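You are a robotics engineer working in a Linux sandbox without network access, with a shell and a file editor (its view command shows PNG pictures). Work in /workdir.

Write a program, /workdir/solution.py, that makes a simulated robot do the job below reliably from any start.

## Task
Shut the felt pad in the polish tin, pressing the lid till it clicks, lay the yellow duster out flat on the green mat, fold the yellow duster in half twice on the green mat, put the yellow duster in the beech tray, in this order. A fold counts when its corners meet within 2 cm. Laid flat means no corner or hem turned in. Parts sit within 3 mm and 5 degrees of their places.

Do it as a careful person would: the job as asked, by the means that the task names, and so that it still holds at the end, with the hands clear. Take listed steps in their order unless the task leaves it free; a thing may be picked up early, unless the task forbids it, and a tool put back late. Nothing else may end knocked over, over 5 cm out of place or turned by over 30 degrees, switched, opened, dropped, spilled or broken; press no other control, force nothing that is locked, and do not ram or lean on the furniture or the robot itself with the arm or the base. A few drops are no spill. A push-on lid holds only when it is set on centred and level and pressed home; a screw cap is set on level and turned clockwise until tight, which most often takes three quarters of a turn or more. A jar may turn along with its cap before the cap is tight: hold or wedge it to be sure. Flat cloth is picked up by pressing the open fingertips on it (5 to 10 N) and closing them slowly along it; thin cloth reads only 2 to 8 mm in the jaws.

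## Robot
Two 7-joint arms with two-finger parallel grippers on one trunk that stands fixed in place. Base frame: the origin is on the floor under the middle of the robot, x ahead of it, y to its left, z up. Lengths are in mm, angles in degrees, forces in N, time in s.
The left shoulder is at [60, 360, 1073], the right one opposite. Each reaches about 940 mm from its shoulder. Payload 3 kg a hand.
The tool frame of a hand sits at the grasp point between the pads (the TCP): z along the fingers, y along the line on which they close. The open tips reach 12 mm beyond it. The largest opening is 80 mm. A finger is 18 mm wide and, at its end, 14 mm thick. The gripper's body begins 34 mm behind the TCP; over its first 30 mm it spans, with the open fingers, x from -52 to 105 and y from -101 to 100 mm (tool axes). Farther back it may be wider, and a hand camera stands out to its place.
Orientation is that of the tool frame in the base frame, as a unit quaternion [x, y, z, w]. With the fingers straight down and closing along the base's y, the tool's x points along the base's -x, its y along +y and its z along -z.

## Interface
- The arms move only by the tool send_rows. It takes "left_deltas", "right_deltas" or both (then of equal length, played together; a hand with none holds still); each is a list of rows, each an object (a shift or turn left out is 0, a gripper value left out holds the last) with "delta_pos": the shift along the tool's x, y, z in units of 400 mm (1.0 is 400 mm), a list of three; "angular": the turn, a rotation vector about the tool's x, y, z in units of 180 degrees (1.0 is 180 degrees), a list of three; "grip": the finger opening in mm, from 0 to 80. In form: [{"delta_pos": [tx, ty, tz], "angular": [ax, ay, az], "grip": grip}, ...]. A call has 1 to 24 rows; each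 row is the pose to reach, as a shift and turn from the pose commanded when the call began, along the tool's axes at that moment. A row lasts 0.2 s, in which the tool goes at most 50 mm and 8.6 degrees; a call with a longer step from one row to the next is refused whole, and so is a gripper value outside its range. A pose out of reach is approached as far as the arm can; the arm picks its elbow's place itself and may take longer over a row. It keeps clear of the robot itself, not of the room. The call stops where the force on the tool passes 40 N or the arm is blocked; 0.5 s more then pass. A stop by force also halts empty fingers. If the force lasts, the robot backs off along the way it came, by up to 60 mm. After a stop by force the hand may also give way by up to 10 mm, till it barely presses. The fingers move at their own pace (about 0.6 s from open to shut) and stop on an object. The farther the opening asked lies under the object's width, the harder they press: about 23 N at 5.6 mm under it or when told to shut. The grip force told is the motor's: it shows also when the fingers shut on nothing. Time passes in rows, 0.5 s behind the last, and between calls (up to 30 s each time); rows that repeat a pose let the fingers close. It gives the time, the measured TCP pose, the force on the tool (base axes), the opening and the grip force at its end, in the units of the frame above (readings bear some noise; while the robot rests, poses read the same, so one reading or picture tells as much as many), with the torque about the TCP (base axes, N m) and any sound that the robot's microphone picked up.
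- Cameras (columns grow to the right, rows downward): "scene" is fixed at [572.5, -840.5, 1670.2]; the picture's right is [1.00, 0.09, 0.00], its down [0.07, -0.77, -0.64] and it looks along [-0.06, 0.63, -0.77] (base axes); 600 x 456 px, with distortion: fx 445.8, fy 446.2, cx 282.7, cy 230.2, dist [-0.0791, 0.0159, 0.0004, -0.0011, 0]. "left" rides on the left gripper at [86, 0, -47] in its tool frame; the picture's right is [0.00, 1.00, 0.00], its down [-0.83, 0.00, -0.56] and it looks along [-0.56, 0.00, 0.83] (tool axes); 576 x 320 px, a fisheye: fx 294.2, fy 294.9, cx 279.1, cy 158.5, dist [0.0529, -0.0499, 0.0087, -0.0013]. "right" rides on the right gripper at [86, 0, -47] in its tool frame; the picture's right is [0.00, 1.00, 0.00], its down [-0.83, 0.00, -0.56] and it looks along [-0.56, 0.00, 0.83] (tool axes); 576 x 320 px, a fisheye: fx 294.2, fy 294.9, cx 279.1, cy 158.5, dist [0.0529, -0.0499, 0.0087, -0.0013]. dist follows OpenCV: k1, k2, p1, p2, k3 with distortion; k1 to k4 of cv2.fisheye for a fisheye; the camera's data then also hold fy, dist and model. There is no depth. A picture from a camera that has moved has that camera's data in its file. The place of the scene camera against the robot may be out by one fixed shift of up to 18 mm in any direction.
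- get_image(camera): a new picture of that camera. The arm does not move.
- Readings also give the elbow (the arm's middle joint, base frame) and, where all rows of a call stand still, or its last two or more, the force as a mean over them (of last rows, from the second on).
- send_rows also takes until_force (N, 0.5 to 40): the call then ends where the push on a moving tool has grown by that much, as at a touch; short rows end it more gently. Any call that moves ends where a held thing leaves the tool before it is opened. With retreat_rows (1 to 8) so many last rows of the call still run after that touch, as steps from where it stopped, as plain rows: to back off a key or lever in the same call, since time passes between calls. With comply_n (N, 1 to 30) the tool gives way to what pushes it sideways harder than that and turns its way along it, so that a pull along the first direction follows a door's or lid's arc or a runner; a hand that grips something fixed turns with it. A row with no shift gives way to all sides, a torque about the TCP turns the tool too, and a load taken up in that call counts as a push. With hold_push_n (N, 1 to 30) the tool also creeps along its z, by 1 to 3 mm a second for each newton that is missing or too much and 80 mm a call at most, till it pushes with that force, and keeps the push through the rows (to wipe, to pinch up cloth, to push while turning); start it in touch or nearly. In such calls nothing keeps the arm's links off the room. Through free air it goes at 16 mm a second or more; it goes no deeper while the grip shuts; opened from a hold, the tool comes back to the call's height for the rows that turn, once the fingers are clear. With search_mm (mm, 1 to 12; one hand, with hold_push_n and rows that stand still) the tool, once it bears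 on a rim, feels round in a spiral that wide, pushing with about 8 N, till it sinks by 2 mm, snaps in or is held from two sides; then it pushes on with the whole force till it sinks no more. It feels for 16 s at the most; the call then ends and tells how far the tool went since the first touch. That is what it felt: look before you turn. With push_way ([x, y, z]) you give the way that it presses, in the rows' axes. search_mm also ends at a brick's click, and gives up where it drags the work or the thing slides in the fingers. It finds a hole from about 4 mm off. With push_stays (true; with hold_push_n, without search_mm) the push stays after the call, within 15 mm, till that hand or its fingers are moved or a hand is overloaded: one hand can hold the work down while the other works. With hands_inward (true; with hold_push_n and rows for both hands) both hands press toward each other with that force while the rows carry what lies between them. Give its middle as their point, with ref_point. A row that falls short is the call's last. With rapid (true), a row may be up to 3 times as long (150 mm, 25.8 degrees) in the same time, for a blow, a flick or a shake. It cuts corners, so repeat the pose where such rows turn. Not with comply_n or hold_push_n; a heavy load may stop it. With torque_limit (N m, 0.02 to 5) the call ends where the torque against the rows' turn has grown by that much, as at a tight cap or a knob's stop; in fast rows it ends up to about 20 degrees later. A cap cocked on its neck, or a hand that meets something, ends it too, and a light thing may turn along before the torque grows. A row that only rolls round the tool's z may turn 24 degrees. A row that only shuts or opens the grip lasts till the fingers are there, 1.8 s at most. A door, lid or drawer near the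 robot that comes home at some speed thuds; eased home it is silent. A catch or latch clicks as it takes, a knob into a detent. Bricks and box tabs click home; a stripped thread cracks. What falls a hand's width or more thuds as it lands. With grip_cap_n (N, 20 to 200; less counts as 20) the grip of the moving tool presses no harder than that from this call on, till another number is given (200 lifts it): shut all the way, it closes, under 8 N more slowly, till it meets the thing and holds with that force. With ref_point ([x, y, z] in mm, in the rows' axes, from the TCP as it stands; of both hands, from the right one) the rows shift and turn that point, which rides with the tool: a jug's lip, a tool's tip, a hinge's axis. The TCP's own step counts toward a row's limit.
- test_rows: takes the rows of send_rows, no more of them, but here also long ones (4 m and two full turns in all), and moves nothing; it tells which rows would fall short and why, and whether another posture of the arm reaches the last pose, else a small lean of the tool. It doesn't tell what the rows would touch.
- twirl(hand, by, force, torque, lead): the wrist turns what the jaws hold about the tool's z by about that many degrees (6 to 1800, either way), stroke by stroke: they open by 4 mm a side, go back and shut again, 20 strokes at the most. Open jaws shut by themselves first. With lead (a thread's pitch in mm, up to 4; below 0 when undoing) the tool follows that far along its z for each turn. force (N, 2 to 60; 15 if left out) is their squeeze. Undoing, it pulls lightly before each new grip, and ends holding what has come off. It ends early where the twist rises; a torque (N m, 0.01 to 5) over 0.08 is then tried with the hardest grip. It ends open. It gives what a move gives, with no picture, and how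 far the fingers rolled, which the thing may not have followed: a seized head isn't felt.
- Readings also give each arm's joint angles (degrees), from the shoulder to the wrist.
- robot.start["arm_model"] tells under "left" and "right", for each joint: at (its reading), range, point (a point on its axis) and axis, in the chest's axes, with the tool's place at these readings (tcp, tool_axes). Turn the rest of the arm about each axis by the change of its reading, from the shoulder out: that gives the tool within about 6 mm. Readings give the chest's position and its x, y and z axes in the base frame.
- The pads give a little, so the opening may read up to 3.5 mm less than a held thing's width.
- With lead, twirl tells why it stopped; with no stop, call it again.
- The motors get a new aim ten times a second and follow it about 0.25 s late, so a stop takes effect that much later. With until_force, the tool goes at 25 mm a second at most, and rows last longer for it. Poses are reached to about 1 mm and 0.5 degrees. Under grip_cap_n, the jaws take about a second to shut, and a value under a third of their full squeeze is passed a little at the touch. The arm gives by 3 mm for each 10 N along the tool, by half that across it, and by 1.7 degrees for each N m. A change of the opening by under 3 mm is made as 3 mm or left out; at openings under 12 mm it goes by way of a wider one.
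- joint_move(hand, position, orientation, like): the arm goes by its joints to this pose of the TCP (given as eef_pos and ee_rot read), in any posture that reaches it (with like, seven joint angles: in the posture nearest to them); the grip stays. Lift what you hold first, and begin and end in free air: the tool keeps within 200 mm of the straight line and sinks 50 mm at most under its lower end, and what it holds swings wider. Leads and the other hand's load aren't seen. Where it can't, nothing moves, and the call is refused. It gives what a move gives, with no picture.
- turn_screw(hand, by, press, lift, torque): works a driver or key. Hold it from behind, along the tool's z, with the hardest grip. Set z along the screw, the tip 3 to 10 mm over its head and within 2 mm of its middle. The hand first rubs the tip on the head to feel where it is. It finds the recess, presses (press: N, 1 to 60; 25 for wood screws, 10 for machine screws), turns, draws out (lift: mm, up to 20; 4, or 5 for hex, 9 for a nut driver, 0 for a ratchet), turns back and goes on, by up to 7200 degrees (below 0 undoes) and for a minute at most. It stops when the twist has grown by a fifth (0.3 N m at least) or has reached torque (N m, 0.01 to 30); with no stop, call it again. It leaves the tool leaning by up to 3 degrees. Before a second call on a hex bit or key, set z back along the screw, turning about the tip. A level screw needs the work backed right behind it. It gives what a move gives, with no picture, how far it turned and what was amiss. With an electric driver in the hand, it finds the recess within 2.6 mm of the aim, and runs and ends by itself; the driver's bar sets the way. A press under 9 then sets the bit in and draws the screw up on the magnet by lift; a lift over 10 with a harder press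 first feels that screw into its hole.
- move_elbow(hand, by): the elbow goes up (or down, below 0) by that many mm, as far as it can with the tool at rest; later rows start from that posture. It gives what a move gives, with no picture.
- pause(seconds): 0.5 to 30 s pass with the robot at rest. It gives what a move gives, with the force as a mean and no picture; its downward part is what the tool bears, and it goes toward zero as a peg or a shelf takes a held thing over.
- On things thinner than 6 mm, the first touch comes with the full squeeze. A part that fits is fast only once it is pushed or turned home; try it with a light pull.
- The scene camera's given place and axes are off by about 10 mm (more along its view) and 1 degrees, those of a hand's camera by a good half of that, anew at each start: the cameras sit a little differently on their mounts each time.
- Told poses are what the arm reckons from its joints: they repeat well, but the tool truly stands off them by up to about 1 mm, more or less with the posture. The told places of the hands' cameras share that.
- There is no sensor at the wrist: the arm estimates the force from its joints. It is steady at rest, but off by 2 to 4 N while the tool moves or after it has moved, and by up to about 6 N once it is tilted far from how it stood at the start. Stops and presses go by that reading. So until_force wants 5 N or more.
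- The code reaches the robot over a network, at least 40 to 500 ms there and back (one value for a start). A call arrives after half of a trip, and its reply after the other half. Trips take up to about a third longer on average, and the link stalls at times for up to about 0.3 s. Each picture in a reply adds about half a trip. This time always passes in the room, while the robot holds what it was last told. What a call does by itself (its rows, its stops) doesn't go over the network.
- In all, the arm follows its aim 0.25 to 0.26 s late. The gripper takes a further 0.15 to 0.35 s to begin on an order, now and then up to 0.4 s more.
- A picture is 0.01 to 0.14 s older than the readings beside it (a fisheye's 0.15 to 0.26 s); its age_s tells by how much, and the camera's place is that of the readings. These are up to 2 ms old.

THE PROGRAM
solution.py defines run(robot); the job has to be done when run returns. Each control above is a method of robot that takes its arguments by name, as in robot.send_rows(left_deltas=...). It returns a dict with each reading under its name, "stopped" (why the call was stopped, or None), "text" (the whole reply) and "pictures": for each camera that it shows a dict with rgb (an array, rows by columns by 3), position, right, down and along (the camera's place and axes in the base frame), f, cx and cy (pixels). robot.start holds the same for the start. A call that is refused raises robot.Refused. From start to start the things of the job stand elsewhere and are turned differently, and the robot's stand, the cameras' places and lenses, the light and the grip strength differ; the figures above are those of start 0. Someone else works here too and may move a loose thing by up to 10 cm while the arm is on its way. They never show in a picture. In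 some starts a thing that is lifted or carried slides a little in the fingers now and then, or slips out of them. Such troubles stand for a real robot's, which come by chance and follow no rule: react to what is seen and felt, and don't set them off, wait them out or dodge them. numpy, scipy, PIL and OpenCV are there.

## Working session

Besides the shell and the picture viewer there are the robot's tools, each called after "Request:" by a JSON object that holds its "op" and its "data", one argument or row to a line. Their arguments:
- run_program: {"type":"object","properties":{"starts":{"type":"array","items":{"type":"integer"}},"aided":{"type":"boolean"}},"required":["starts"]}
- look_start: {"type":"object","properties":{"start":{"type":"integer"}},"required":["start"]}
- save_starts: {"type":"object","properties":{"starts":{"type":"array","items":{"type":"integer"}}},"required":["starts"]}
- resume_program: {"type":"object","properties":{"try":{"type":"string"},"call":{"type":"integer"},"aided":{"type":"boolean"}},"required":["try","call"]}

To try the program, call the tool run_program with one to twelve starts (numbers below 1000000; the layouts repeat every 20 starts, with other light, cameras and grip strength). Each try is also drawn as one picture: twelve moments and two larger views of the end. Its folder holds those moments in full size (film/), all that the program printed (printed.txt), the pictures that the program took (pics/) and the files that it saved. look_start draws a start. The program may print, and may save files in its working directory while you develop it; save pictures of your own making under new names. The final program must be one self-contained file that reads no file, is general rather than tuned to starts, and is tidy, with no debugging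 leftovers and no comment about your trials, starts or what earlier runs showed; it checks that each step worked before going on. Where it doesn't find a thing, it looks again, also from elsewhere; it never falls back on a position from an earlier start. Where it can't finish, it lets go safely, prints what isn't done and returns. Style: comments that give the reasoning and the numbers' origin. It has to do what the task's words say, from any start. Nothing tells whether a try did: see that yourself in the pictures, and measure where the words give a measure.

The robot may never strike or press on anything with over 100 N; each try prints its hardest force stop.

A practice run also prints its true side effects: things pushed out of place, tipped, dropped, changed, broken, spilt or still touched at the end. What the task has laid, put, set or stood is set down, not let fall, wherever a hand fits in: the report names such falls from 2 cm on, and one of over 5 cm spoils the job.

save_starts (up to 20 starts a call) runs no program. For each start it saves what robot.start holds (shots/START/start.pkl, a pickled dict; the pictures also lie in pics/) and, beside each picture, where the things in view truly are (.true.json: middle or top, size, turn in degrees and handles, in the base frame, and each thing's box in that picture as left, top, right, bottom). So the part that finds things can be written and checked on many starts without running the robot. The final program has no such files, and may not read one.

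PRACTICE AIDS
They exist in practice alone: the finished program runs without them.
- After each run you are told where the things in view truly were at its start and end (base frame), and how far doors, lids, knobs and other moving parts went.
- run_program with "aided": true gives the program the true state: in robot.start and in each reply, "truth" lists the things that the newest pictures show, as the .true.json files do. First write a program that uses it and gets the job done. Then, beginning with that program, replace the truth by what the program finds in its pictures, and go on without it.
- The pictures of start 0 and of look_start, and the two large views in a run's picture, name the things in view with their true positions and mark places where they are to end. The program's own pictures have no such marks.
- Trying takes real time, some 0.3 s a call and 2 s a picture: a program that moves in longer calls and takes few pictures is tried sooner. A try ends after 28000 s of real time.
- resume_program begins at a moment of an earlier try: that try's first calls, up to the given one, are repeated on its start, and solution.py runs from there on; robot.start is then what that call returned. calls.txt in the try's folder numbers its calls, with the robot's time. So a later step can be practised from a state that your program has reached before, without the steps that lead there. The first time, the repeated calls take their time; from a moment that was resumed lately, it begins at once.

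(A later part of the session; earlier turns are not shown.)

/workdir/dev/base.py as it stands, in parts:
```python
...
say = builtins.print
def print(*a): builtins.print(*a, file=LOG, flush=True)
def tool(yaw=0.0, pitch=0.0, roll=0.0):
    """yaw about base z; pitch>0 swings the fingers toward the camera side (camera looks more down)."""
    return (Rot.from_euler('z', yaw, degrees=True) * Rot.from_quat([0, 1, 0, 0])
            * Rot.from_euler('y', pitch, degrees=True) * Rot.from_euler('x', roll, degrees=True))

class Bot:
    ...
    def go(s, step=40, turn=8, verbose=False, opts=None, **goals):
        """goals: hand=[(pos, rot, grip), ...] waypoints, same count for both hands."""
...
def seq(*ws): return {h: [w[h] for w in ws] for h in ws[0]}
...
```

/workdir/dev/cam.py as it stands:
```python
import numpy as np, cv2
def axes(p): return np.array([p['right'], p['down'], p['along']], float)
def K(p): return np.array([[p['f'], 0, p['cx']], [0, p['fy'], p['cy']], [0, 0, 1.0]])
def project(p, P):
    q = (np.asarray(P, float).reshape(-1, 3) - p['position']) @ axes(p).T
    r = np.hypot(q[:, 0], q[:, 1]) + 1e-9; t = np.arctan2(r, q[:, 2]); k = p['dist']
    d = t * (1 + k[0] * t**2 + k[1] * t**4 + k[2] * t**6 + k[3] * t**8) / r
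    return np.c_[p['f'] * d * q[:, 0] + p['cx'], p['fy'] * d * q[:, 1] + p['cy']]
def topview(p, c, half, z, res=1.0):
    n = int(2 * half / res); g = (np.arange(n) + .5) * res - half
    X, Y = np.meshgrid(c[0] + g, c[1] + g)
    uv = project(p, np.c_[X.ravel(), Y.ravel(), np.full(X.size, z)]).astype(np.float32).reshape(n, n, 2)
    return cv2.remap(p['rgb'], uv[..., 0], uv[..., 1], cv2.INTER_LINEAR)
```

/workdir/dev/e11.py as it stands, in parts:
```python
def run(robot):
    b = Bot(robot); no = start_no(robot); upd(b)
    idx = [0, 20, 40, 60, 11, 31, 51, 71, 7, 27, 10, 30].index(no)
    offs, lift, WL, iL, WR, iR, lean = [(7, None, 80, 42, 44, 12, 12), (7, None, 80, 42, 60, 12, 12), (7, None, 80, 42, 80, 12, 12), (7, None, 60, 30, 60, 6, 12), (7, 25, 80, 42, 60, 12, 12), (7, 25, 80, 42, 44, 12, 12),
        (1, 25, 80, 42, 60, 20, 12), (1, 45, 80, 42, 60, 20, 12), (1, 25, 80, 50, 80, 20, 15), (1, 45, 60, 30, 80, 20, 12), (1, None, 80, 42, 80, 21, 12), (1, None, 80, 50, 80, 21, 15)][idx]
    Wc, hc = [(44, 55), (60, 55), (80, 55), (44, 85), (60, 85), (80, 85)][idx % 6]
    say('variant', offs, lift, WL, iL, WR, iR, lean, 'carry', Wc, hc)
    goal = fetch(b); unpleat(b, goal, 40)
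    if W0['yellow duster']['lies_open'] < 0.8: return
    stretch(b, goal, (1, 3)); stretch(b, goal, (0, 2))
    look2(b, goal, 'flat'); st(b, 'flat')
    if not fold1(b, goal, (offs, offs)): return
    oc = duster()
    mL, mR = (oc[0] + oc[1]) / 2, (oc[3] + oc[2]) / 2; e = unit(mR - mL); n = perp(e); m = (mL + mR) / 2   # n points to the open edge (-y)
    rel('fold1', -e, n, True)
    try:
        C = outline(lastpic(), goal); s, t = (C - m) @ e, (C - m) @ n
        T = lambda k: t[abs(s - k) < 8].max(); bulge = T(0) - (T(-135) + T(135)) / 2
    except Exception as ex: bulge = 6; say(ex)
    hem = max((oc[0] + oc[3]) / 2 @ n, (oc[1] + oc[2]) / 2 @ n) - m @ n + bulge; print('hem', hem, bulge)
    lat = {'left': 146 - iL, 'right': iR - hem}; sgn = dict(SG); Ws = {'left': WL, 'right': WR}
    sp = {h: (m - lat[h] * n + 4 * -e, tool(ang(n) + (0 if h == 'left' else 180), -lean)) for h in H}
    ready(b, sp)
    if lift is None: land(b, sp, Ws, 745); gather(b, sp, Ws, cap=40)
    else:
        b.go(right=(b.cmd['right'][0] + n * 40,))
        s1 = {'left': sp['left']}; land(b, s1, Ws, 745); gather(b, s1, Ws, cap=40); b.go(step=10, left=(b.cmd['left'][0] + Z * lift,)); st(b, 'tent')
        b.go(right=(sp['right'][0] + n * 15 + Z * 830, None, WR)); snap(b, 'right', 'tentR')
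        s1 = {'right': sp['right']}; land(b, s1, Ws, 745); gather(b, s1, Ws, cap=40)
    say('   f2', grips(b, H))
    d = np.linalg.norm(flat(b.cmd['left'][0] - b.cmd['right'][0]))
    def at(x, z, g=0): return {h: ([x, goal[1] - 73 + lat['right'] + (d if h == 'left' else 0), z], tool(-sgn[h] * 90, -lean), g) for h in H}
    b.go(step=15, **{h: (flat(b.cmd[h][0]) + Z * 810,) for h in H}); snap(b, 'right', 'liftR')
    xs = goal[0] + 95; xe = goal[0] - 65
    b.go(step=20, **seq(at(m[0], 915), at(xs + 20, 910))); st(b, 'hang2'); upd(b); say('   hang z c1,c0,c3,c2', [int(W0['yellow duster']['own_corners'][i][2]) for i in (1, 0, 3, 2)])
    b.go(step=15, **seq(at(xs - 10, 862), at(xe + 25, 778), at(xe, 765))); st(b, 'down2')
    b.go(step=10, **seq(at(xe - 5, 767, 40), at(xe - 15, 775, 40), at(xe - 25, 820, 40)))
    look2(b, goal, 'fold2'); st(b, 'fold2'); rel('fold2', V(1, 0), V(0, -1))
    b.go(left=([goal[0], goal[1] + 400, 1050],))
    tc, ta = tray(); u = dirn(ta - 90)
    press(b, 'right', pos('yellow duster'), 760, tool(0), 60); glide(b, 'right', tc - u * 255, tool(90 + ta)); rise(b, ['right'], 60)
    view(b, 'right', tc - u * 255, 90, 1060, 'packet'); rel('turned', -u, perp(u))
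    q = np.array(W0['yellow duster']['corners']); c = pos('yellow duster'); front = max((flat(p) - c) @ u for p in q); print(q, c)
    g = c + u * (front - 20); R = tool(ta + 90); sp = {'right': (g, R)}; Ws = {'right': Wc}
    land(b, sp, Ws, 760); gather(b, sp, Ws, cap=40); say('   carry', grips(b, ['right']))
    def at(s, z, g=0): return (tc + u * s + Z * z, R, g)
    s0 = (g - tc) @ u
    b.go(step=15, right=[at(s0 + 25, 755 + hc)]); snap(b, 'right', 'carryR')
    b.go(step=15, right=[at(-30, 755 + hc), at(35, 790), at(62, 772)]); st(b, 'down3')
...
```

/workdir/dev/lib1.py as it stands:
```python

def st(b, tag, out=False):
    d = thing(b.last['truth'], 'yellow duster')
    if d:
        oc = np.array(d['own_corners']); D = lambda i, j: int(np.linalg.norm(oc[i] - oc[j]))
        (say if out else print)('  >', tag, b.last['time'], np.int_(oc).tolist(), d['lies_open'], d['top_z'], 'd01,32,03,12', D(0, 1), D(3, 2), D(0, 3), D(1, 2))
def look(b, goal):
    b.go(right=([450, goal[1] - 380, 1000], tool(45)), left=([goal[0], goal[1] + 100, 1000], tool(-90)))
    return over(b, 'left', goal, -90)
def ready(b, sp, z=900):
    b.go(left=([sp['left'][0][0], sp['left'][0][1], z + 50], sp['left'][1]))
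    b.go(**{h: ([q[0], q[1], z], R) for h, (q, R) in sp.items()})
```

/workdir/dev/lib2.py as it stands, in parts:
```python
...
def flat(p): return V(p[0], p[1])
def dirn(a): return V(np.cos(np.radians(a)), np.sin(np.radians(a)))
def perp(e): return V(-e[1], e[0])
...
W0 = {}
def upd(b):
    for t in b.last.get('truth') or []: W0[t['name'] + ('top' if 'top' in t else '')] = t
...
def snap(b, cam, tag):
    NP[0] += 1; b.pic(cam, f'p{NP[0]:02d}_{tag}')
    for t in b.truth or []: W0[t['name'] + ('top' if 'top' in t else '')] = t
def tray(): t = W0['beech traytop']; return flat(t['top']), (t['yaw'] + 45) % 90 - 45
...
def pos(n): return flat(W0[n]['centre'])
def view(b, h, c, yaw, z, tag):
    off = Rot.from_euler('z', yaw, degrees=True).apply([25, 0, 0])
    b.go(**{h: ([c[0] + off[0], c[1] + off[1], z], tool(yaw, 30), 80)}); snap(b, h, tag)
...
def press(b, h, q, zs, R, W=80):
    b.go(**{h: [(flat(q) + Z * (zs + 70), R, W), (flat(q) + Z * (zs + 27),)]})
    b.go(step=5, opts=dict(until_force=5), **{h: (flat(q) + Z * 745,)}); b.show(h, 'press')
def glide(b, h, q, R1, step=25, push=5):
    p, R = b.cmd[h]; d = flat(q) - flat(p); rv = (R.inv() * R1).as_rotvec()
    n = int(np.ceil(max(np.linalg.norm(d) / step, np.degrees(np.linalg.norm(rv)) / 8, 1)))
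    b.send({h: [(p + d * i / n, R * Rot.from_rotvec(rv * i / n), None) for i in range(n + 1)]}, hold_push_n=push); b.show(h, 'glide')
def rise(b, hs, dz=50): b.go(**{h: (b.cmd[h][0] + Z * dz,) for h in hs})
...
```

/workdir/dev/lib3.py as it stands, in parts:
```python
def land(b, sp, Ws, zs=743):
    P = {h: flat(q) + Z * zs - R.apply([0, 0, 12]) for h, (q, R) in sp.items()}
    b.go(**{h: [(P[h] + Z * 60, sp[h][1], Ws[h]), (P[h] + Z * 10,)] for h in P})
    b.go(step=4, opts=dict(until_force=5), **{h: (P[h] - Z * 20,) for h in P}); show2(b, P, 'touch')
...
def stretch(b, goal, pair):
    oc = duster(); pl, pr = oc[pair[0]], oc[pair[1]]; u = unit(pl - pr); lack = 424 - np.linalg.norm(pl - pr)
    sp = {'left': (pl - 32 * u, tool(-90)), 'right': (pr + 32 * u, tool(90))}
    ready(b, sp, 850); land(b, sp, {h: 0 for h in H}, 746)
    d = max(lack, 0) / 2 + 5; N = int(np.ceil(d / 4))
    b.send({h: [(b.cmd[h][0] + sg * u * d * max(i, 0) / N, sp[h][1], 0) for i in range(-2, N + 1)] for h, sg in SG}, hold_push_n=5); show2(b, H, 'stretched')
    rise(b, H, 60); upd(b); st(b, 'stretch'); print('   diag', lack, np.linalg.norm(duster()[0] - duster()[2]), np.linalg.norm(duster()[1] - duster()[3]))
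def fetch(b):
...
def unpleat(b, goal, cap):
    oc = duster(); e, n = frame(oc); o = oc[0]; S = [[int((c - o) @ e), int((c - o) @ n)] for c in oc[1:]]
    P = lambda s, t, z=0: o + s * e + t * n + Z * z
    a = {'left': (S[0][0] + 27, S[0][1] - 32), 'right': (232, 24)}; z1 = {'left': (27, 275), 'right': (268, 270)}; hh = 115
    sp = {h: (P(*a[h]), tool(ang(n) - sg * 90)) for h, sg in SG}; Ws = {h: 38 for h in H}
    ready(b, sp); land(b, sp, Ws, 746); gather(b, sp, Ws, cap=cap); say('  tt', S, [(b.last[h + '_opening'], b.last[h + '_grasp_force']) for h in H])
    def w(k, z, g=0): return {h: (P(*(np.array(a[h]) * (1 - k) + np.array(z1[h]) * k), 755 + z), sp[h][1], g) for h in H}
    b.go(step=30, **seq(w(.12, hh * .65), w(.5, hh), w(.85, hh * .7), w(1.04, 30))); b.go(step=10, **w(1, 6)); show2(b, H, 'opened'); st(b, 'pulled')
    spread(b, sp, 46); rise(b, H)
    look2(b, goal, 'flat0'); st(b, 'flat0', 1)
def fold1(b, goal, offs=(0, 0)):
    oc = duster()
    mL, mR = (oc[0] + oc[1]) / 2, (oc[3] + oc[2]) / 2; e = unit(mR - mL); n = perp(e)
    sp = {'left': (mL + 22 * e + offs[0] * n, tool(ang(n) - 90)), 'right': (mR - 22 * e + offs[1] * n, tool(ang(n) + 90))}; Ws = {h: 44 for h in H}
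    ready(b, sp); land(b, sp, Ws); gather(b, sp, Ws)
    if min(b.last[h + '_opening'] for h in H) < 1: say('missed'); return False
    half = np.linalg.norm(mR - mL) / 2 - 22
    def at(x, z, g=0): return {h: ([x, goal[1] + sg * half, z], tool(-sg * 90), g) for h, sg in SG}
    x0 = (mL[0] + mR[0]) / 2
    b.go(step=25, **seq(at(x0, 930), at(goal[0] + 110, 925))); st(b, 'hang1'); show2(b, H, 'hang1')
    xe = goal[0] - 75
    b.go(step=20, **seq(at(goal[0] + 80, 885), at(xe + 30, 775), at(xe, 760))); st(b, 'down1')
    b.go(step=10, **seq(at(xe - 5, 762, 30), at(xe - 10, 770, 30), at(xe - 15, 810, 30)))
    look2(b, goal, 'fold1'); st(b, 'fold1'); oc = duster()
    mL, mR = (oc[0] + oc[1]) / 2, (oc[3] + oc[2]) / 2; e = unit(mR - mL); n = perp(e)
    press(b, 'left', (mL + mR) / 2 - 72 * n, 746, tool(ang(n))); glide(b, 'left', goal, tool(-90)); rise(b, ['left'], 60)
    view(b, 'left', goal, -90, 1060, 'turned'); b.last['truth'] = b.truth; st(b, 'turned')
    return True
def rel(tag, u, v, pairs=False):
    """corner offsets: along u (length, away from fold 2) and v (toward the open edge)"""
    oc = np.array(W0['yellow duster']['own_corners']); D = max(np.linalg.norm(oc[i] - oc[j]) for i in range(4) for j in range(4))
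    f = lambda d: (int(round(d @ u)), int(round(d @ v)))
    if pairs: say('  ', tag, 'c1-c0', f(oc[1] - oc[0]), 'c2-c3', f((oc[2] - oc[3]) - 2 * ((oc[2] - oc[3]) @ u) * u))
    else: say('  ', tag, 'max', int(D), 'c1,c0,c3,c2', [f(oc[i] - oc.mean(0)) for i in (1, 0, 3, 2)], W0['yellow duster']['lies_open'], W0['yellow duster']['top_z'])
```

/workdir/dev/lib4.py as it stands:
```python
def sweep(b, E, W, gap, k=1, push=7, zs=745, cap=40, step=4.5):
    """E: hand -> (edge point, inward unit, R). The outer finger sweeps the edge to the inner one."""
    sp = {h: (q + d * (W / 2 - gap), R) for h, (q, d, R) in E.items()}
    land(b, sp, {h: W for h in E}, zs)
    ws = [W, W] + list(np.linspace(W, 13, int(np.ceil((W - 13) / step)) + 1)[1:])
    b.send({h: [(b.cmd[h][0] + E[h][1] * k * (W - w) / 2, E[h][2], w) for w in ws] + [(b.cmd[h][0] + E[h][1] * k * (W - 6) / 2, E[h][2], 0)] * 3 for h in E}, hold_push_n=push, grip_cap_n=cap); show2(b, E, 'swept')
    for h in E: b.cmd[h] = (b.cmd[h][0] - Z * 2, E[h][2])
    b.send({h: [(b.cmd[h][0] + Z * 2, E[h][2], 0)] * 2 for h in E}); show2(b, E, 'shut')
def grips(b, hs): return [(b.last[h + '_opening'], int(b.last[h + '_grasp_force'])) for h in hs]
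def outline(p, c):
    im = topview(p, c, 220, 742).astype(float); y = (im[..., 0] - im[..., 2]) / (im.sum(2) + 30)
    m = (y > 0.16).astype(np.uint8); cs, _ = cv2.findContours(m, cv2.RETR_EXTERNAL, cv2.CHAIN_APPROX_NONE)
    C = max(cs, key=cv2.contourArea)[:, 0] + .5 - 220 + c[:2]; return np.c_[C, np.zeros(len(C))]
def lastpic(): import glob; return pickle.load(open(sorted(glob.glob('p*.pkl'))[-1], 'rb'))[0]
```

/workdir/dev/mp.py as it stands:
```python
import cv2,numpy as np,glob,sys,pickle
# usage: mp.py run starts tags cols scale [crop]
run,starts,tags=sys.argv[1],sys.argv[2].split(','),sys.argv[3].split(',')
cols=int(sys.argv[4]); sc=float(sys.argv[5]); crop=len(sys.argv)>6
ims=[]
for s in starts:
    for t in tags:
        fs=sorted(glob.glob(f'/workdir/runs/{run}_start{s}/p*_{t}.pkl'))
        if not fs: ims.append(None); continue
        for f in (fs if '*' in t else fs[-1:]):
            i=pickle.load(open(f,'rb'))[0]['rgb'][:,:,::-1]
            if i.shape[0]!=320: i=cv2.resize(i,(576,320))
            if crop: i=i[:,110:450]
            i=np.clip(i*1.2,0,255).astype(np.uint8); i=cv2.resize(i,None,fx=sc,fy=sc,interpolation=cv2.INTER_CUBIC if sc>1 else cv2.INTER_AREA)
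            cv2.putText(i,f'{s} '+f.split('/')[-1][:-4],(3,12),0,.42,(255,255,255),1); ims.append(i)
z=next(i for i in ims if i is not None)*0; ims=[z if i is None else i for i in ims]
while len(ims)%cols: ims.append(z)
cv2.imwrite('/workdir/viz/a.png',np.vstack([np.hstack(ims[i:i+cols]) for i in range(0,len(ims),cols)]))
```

View /workdir/viz/a.png

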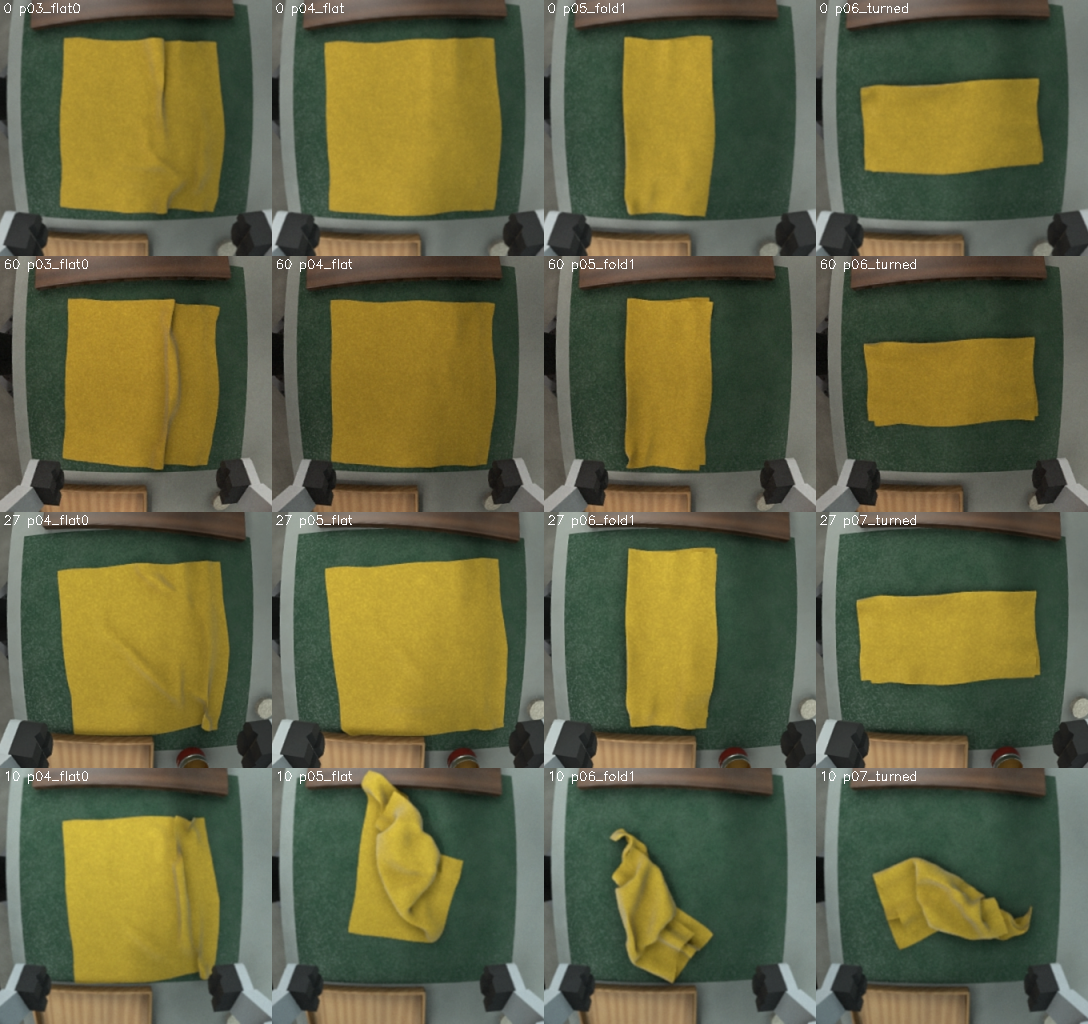

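```bash
cd /workdir; sed -n '/> flat0/,/> flat /p' runs/013_start10/log.txt | grep -v "off \|then" | cut -c1-200; for s in 40 20; do grep get_image runs/013_start$s/calls.txt | tail -3 | head -1; done
cat > dev/e12.py <<'EOF'
def run(robot):
    b = Bot(robot); upd(b); snap(b, 'right', 'packet')
    tc, ta = tray(); u = dirn(ta - 90); rel('before', -u, perp(u))
    C = outline(lastpic(), pos('yellow duster')); c = pos('yellow duster')
    q = np.array(W0['yellow duster']['corners']); front = max((flat(p) - c) @ u for p in q)
    side = (C - C.mean(0)) @ perp(u); s = (C - C.mean(0)) @ u; front -= s.max() - s[abs(side - SIDE) < 9].max()
    R = tool(ta); sweep(b, {'right': (c + u * front + perp(u) * SIDE, -u, R)}, WC, 4, KC, zs=750, push=PUSH); say('   carry', grips(b, ['right'])); upd(b); rel('pinched', -u, perp(u))
    def at(s, z, g=0): return (tc + u * s + perp(u) * SIDE + Z * z, R, g)
    s0 = (flat(b.cmd['right'][0]) - tc) @ u; s1 = 75 - (WC - 4) + 12
    b.go(step=10, right=[at(s0 + 20, HC), at(-118, HC)]); snap(b, 'right', 'carryR'); rel('at rim', -u, perp(u))
    b.go(step=15, right=[at(-60, HC)]); upd(b); rel('over', -u, perp(u))
    b.go(step=15, right=[at(s1 - 40, 780), at(s1, 768)]); upd(b); rel('down', -u, perp(u))
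    b.go(step=10, right=[at(s1, 768, 40), at(s1 + 3, 780, 40), at(s1 + 8, 830, 40)])
    view(b, 'right', tc, 90, 1060, 'final'); b.last['truth'] = b.truth; st(b, 'final'); rel('final', -u, perp(u))
EOF
echo 'WC, KC, PUSH, SIDE, HC = 34, 1, 6, 0, 795' > dev/v.py; sh dev/mk.sh dev/base.py dev/cam.py dev/lib1.py dev/lib2.py dev/lib3.py dev/lib4.py dev/v.py dev/e12.py
```

```text
103 211.5 s get_image
104 200.5 s get_image
```

Request:
{"op": "resume_program", "data": {
  "try": "013_start7",
  "call": 121,
  "aided": true
}}

```text
start 7: the program ran to its end; ended at 253 s after 13 calls; force stops 0; side effects: none; picture: runs/014_start7/film.png
truly, at the start (base frame, mm): polish tin middle [642.0, -272.0, 760.0], turned -67.0 degrees; felt pad middle [783.0, -170.0, 749.0], turned 77.0 degrees; red tin lid middle [829.0, -428.0, 748.0], turned -153.0 degrees; yellow duster middle [524.0, 241.0, 765.0], its own corners [[401.0, 184.0, 761.0], [354.0, 247.0, 759.0], [649.0, 301.0, 774.0], [696.0, 228.0, 761.0]], 37% lying open; green mat top [538.0, -50.0, 740.0], turned -90.0 degrees; beech tray top [449.0, -333.0, 746.0], turned -82.0 degrees; polished walnut board middle [555.0, 231.0, 750.0], turned -93.0 degrees; raised ash panel middle [563.0, 435.0, 808.0], turned -90.0 degrees; raised ash panel middle [633.0, 435.0, 808.0], turned -90.0 degrees; oak end rail middle [418.0, 410.0, 750.0], turned -91.0 degrees
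truly, at the end (base frame, mm): polish tin middle [642.0, -272.0, 760.0], turned -67.0 degrees; felt pad middle [783.0, -170.0, 749.0], turned 77.0 degrees; red tin lid middle [829.0, -428.0, 748.0], turned -153.0 degrees; yellow duster middle [439.0, -329.0, 751.0], its own corners [[519.0, -271.0, 749.0], [514.0, -270.0, 752.0], [522.0, -255.0, 747.0], [511.0, -253.0, 748.0]], 28% lying open; green mat top [538.0, -50.0, 740.0], turned -90.0 degrees; beech tray top [449.0, -337.0, 746.0], turned -90.0 degrees; raised ash panel middle [563.0, 435.0, 808.0], turned -90.0 degrees; raised ash panel middle [633.0, 435.0, 808.0], turned -90.0 degrees; beech tray middle [449.0, -337.0, 753.0], turned -90.0 degrees; oak end rail middle [418.0, 410.0, 750.0], turned -91.0 degrees; polished walnut board middle [555.0, 231.0, 750.0], turned -93.0 degrees; oak double grooved rail middle [418.0, 480.0, 750.0], turned -88.0 degrees; oak end rail middle [418.0, 550.0, 750.0], turned -85.0 degrees
   before max 12 c1,c0,c3,c2 [(-1, -4), (-4, 0), (8, -2), (-2, 6)] 0.27 767.0
   carry [(6.5, 15)]
   pinched max 13 c1,c0,c3,c2 [(-2, -5), (-4, 1), (7, -3), (-1, 7)] 0.26 778.0
   at rim max 14 c1,c0,c3,c2 [(-3, -5), (-4, 0), (8, -3), (0, 8)] 0.24 808.0
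   over max 19 c1,c0,c3,c2 [(-7, -2), (-8, 2), (10, -5), (4, 6)] 0.26 809.0
   down max 19 c1,c0,c3,c2 [(-8, -3), (-9, 2), (9, -5), (7, 6)] 0.27 782.0
   final max 19 c1,c0,c3,c2 [(-8, -3), (-9, 2), (9, -5), (7, 6)] 0.28 770.0
```

```bash
cd /workdir; sed -n '/> pulled/,/> flat /p' runs/013_start10/log.txt | grep -v "then" | cut -c1-150; echo 'WC, KC, PUSH, SIDE, HC = 28, 1, 6, 0, 795' > dev/v.py; sh dev/mk.sh dev/base.py dev/cam.py dev/lib1.py dev/lib2.py dev/lib3.py dev/lib4.py dev/v.py dev/e12.py
```

```text
  > pulled 80.4 [[381, 121, 741], [610, 103, 741], [611, -195, 758], [354, -176, 741]] 0.82 769.0 d01,32,03,12 229 258 298 298
touch t=82.1 left pos=[595.6, 80.7, 758.4] F=[1.2, -0.6, 2.0] open=2.7 gf=25.8 real=179
touch t=82.1 right pos=[592.6, -160.8, 756.6] F=[0.8, 3.1, -0.5] open=2.4 gf=4.6 real=179
spread t=84.5 left pos=[595.4, 81.7, 754.9] F=[0.6, 0.8, 4.7] open=45.9 gf=0.3 real=185
spread t=84.5 right pos=[592.5, -160.6, 755.1] F=[-0.7, 1.2, 2.4] open=46.2 gf=0.0 real=185
  off right 2.7 [ 428.1 -355.5  997.3] [ 428. -355. 1000.] []
  off left 3.0 [486.5  74.5 997.5] [ 488.   75. 1000.] []
touch t=101.7 left pos=[602.9, 82.9, 764.2] F=[1.1, -0.9, 0.4] open=1.8 gf=25.8 real=212
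touch t=101.7 right pos=[396.9, -176.3, 764.3] F=[0.6, 1.6, 0.0] open=0.0 gf=19.4 real=212
stretched t=104.3 left pos=[614.9, 98.0, 763.2] F=[-0.3, -2.6, 4.6] open=1.8 gf=26.0 real=219
stretched t=104.3 right pos=[385.4, -191.3, 754.0] F=[1.9, 4.1, 5.4] open=0.0 gf=19.8 real=219
  off left 2.5 [615.6  98.7 820.9] [614.9  98.  823.2] []
  off right 2.5 [ 384.6 -192.   811.7] [ 385.4 -191.3  814. ] []
  > stretch 109.0 [[384, 123, 741], [632, 130, 783], [685, -168, 741], [381, -179, 741]] 0.91 816.0 d01,32,03,12 251 304 302 305
   diag 30.11042156462173 418.6669320593639 398.0979778898657
touch t=117.0 left pos=[407.7, 101.5, 767.0] F=[0.8, -0.1, 1.2] open=1.8 gf=26.1 real=251
touch t=117.0 right pos=[661.8, -146.4, 763.4] F=[0.4, 1.2, 0.9] open=0.0 gf=19.9 real=251
stretched t=118.8 left pos=[401.9, 106.7, 764.5] F=[1.8, -1.9, 3.0] open=1.8 gf=25.7 real=257
stretched t=118.8 right pos=[667.5, -152.0, 758.0] F=[-0.4, 3.0, 0.4] open=0.0 gf=19.5 real=257
  > stretch 120.0 [[322, 127, 741], [414, 124, 788], [602, 8, 741], [404, -163, 741]] 0.55 819.0 d01,32,03,12 103 261 301 225
   diag 5.333067940636113 304.23839336941023 287.1741631832502
  off left 2.0 [ 487.9  -50.9 1058.2] [ 488.  -50. 1060.] []
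  > flat 126.5 [[427, 189, 761], [484, 129, 746], [592, 29, 741], [385, -98, 741]] 0.43 792.0 d01,32,03,12 84 242 290 147
```

Request:
{"op": "resume_program", "data": {
  "try": "013_start7",
  "call": 121,
  "aided": true
}}

```text
start 7: the program ran to its end; ended at 252 s after 13 calls; force stops 0; side effects: none; picture: runs/015_start7/film.png
truly, at the start (base frame, mm): polish tin middle [642.0, -272.0, 760.0], turned -67.0 degrees; felt pad middle [783.0, -170.0, 749.0], turned 77.0 degrees; red tin lid middle [829.0, -428.0, 748.0], turned -153.0 degrees; yellow duster middle [524.0, 241.0, 765.0], its own corners [[401.0, 184.0, 761.0], [354.0, 247.0, 759.0], [649.0, 301.0, 774.0], [696.0, 228.0, 761.0]], 37% lying open; green mat top [538.0, -50.0, 740.0], turned -90.0 degrees; beech tray top [449.0, -333.0, 746.0], turned -82.0 degrees; polished walnut board middle [555.0, 231.0, 750.0], turned -93.0 degrees; raised ash panel middle [563.0, 435.0, 808.0], turned -90.0 degrees; raised ash panel middle [633.0, 435.0, 808.0], turned -90.0 degrees; oak end rail middle [418.0, 410.0, 750.0], turned -91.0 degrees
truly, at the end (base frame, mm): polish tin middle [642.0, -272.0, 760.0], turned -67.0 degrees; felt pad middle [783.0, -170.0, 749.0], turned 77.0 degrees; red tin lid middle [829.0, -428.0, 748.0], turned -153.0 degrees; yellow duster middle [438.0, -333.0, 751.0], its own corners [[520.0, -277.0, 749.0], [515.0, -276.0, 752.0], [522.0, -260.0, 747.0], [511.0, -258.0, 749.0]], 28% lying open; green mat top [538.0, -50.0, 740.0], turned -90.0 degrees; beech tray top [449.0, -337.0, 746.0], turned -90.0 degrees; raised ash panel middle [563.0, 435.0, 808.0], turned -90.0 degrees; raised ash panel middle [633.0, 435.0, 808.0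], turned -90.0 degrees; beech tray middle [449.0, -337.0, 753.0], turned -90.0 degrees; oak end rail middle [418.0, 410.0, 750.0], turned -91.0 degrees; polished walnut board middle [555.0, 231.0, 750.0], turned -93.0 degrees; oak double grooved rail middle [418.0, 480.0, 750.0], turned -88.0 degrees; oak end rail middle [418.0, 550.0, 750.0], turned -85.0 degrees
   before max 12 c1,c0,c3,c2 [(-1, -4), (-4, 0), (8, -2), (-2, 6)] 0.27 767.0
   carry [(6.5, 11)]
   pinched max 13 c1,c0,c3,c2 [(-1, -5), (-4, 1), (8, -3), (-2, 7)] 0.26 773.0
   at rim max 14 c1,c0,c3,c2 [(-3, -5), (-5, 1), (8, -3), (0, 8)] 0.25 807.0
   over max 19 c1,c0,c3,c2 [(-7, -2), (-8, 2), (10, -5), (5, 6)] 0.26 807.0
   down max 21 c1,c0,c3,c2 [(-8, -2), (-9, 3), (10, -6), (8, 5)] 0.27 778.0
   final max 21 c1,c0,c3,c2 [(-8, -2), (-9, 3), (10, -6), (8, 5)] 0.28 769.0
```

```bash
cd /workdir; sed -i 's/R = tool(ta); sweep/R = Rot.from_rotvec(perp(u) * np.radians(ROLL)) * tool(ta); print(R.apply([0,0,1]) @ u); sweep/' dev/e12.py; echo 'WC, KC, PUSH, SIDE, HC, ROLL = 30, 1, 5, 0, 795, 14' > dev/v.py; sh dev/mk.sh dev/base.py dev/cam.py dev/lib1.py dev/lib2.py dev/lib3.py dev/lib4.py dev/v.py dev/e12.py; python - <<'EOF'
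import numpy as np
from scipy.spatial.transform import Rotation as Rot
u=np.array([0,-1.,0]); pu=np.array([1.,0,0])
print(Rot.from_rotvec(pu*np.radians(14)).apply([0,0,-1])@u)
EOF
python dev/mp.py 014 7 packet,carryR,final 3 1.2 c
```

```text
-0.2419218955996677
```

Request:
{"op": "resume_program", "data": {
  "try": "013_start7",
  "call": 121,
  "aided": true
}}

```text
start 7: the program ran to its end; ended at 251 s after 12 calls; force stops 0; side effects: none; picture: runs/016_start7/film.png
truly, at the start (base frame, mm): polish tin middle [642.0, -272.0, 760.0], turned -67.0 degrees; felt pad middle [783.0, -170.0, 749.0], turned 77.0 degrees; red tin lid middle [829.0, -428.0, 748.0], turned -153.0 degrees; yellow duster middle [524.0, 241.0, 765.0], its own corners [[401.0, 184.0, 761.0], [354.0, 247.0, 759.0], [649.0, 301.0, 774.0], [696.0, 228.0, 761.0]], 37% lying open; green mat top [538.0, -50.0, 740.0], turned -90.0 degrees; beech tray top [449.0, -333.0, 746.0], turned -82.0 degrees; polished walnut board middle [555.0, 231.0, 750.0], turned -93.0 degrees; raised ash panel middle [563.0, 435.0, 808.0], turned -90.0 degrees; raised ash panel middle [633.0, 435.0, 808.0], turned -90.0 degrees; oak end rail middle [418.0, 410.0, 750.0], turned -91.0 degrees
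truly, at the end (base frame, mm): polish tin middle [642.0, -272.0, 760.0], turned -67.0 degrees; felt pad middle [783.0, -170.0, 749.0], turned 77.0 degrees; red tin lid middle [829.0, -428.0, 748.0], turned -153.0 degrees; yellow duster middle [447.0, -331.0, 751.0], its own corners [[532.0, -281.0, 750.0], [527.0, -279.0, 752.0], [537.0, -266.0, 747.0], [526.0, -262.0, 748.0]], 28% lying open; green mat top [538.0, -50.0, 740.0], turned -90.0 degrees; beech tray top [449.0, -337.0, 746.0], turned -90.0 degrees; raised ash panel middle [563.0, 435.0, 808.0], turned -90.0 degrees; raised ash panel middle [633.0, 435.0, 808.0], turned -90.0 degrees; beech tray middle [449.0, -337.0, 753.0], turned -90.0 degrees; oak end rail middle [418.0, 410.0, 750.0], turned -91.0 degrees; polished walnut board middle [555.0, 231.0, 750.0], turned -93.0 degrees; oak double grooved rail middle [418.0, 480.0, 750.0], turned -88.0 degrees; oak end rail middle [418.0, 550.0, 750.0], turned -85.0 degrees
   before max 12 c1,c0,c3,c2 [(-1, -4), (-4, 0), (8, -2), (-2, 6)] 0.27 767.0
   carry [(4.4, 36)]
   pinched max 13 c1,c0,c3,c2 [(-1, -5), (-4, 1), (7, -3), (-1, 7)] 0.26 774.0
   at rim max 14 c1,c0,c3,c2 [(-4, -6), (-5, 0), (9, -2), (0, 8)] 0.25 807.0
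   over max 18 c1,c0,c3,c2 [(-6, -4), (-7, 1), (11, -4), (3, 6)] 0.26 807.0
   down max 20 c1,c0,c3,c2 [(-7, -4), (-9, 1), (11, -4), (6, 6)] 0.27 780.0
   final max 20 c1,c0,c3,c2 [(-7, -4), (-9, 1), (10, -4), (6, 6)] 0.28 770.0
```

View /workdir/viz/a.png

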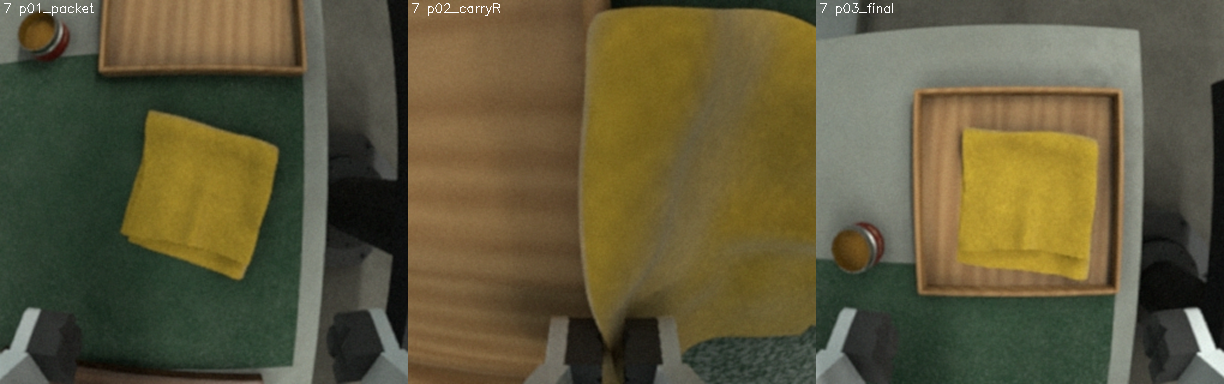

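```bash
cd /workdir; python - <<'EOF'
s=open('dev/lib3.py').read()
s=s.replace("ready(b, sp, 850); land(b, sp, {h: 0 for h in H}, 746)","ready(b, sp, 850); b.go(**{h: (None, None, 0) for h in H}); land(b, sp, {h: 0 for h in H}, 746)")
s=s.replace("at(goal[0] + 110, 925))); st(b, 'hang1')","at(goal[0] + 175, 915))); st(b, 'hang1')").replace("seq(at(goal[0] + 80, 885), at(xe + 30, 775)","seq(at(goal[0] + 80, 872), at(xe + 30, 775)")
open('dev/lib3.py','w').write(s)
s=open('dev/e11.py').read()
a=s.index("    offs, lift, WL"); b=s.index("    goal = fetch(b)")
s=s[:a]+'''    offs, lift, WL, iL, WR, iR, lean = [(0, None, 80, 42, 80, 12, 12), (0, None, 80, 50, 80, 21, 15), (0, None, 80, 54, 80, 12, 13), (0, 10, 80, 50, 80, 21, 15)][idx % 4]
    WC, HC, SIDE = [(30, 795, 0), (30, 812, 0), (24, 795, 0)][idx // 4]
    say('variant', lift, iL, iR, lean, 'carry', WC, HC)
'''+s[b:]
s=s.replace(" + 4 * -e, tool"," , tool").replace("xs = goal[0] + 95;","xs = goal[0] + 95;").replace("at(xs + 20, 910)","at(xs + 70, 900)").replace("at(xs - 10, 862)","at(xs - 20, 858)")
a=s.index("    press(b, 'right', pos('yellow duster')")
s=s[:a]+'''    C = outline(lastpic(), goal); a0 = (cv2.minAreaRect(np.float32(C[:, :2]))[2] + 45) % 90 - 45
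    press(b, 'right', pos('yellow duster'), 760, tool(a0), 60); glide(b, 'right', tc - u * 255, tool(90 + ta)); rise(b, ['right'], 60)
    view(b, 'right', tc - u * 255, 90, 1060, 'packet'); rel('turned', -u, perp(u))
    C = outline(lastpic(), pos('yellow duster')); c = pos('yellow duster'); C = C[(C - tc) @ u < -125]
    q = np.array(W0['yellow duster']['corners']); front = max((flat(p) - c) @ u for p in q)
    side = (C - C.mean(0)) @ perp(u); s = (C - C.mean(0)) @ u; front -= s.max() - s[abs(side - SIDE) < 9].max()
    R = tool(ta); sweep(b, {'right': (c + u * front + perp(u) * SIDE, -u, R)}, WC, 4, 1, zs=750, push=6); say('   carry', grips(b, ['right']))
    def at(s, z, g=0): return (tc + u * s + perp(u) * SIDE + Z * z, R, g)
    s0 = (flat(b.cmd['right'][0]) - tc) @ u; s1 = 75 - (WC - 4) + 12
    b.go(step=12, right=[at(s0 + 20, HC), at(-118, HC), at(-50, HC), at(s1 - 40, 780), at(s1, 768)])
    b.go(step=10, right=[at(s1, 768, 40), at(s1 + 3, 780, 40), at(s1 + 8, 830, 40)])
    view(b, 'right', tc, 90, 1060, 'final'); b.last['truth'] = b.truth; st(b, 'final'); rel('final', -u, perp(u))
'''
open('dev/e13.py','w').write(s)
s=open('dev/lib3.py').read().replace("st(b, 'flat0', 1)","st(b, 'flat0')").replace("say('  tt', S,","print('  tt', S,"); open('dev/lib3.py','w').write(s)
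EOF
sh dev/mk.sh dev/base.py dev/cam.py dev/lib1.py dev/lib2.py dev/lib3.py dev/lib4.py dev/e13.py; python -c "import ast;ast.parse(open('solution.py').read())"
```

```text
(no output)
```

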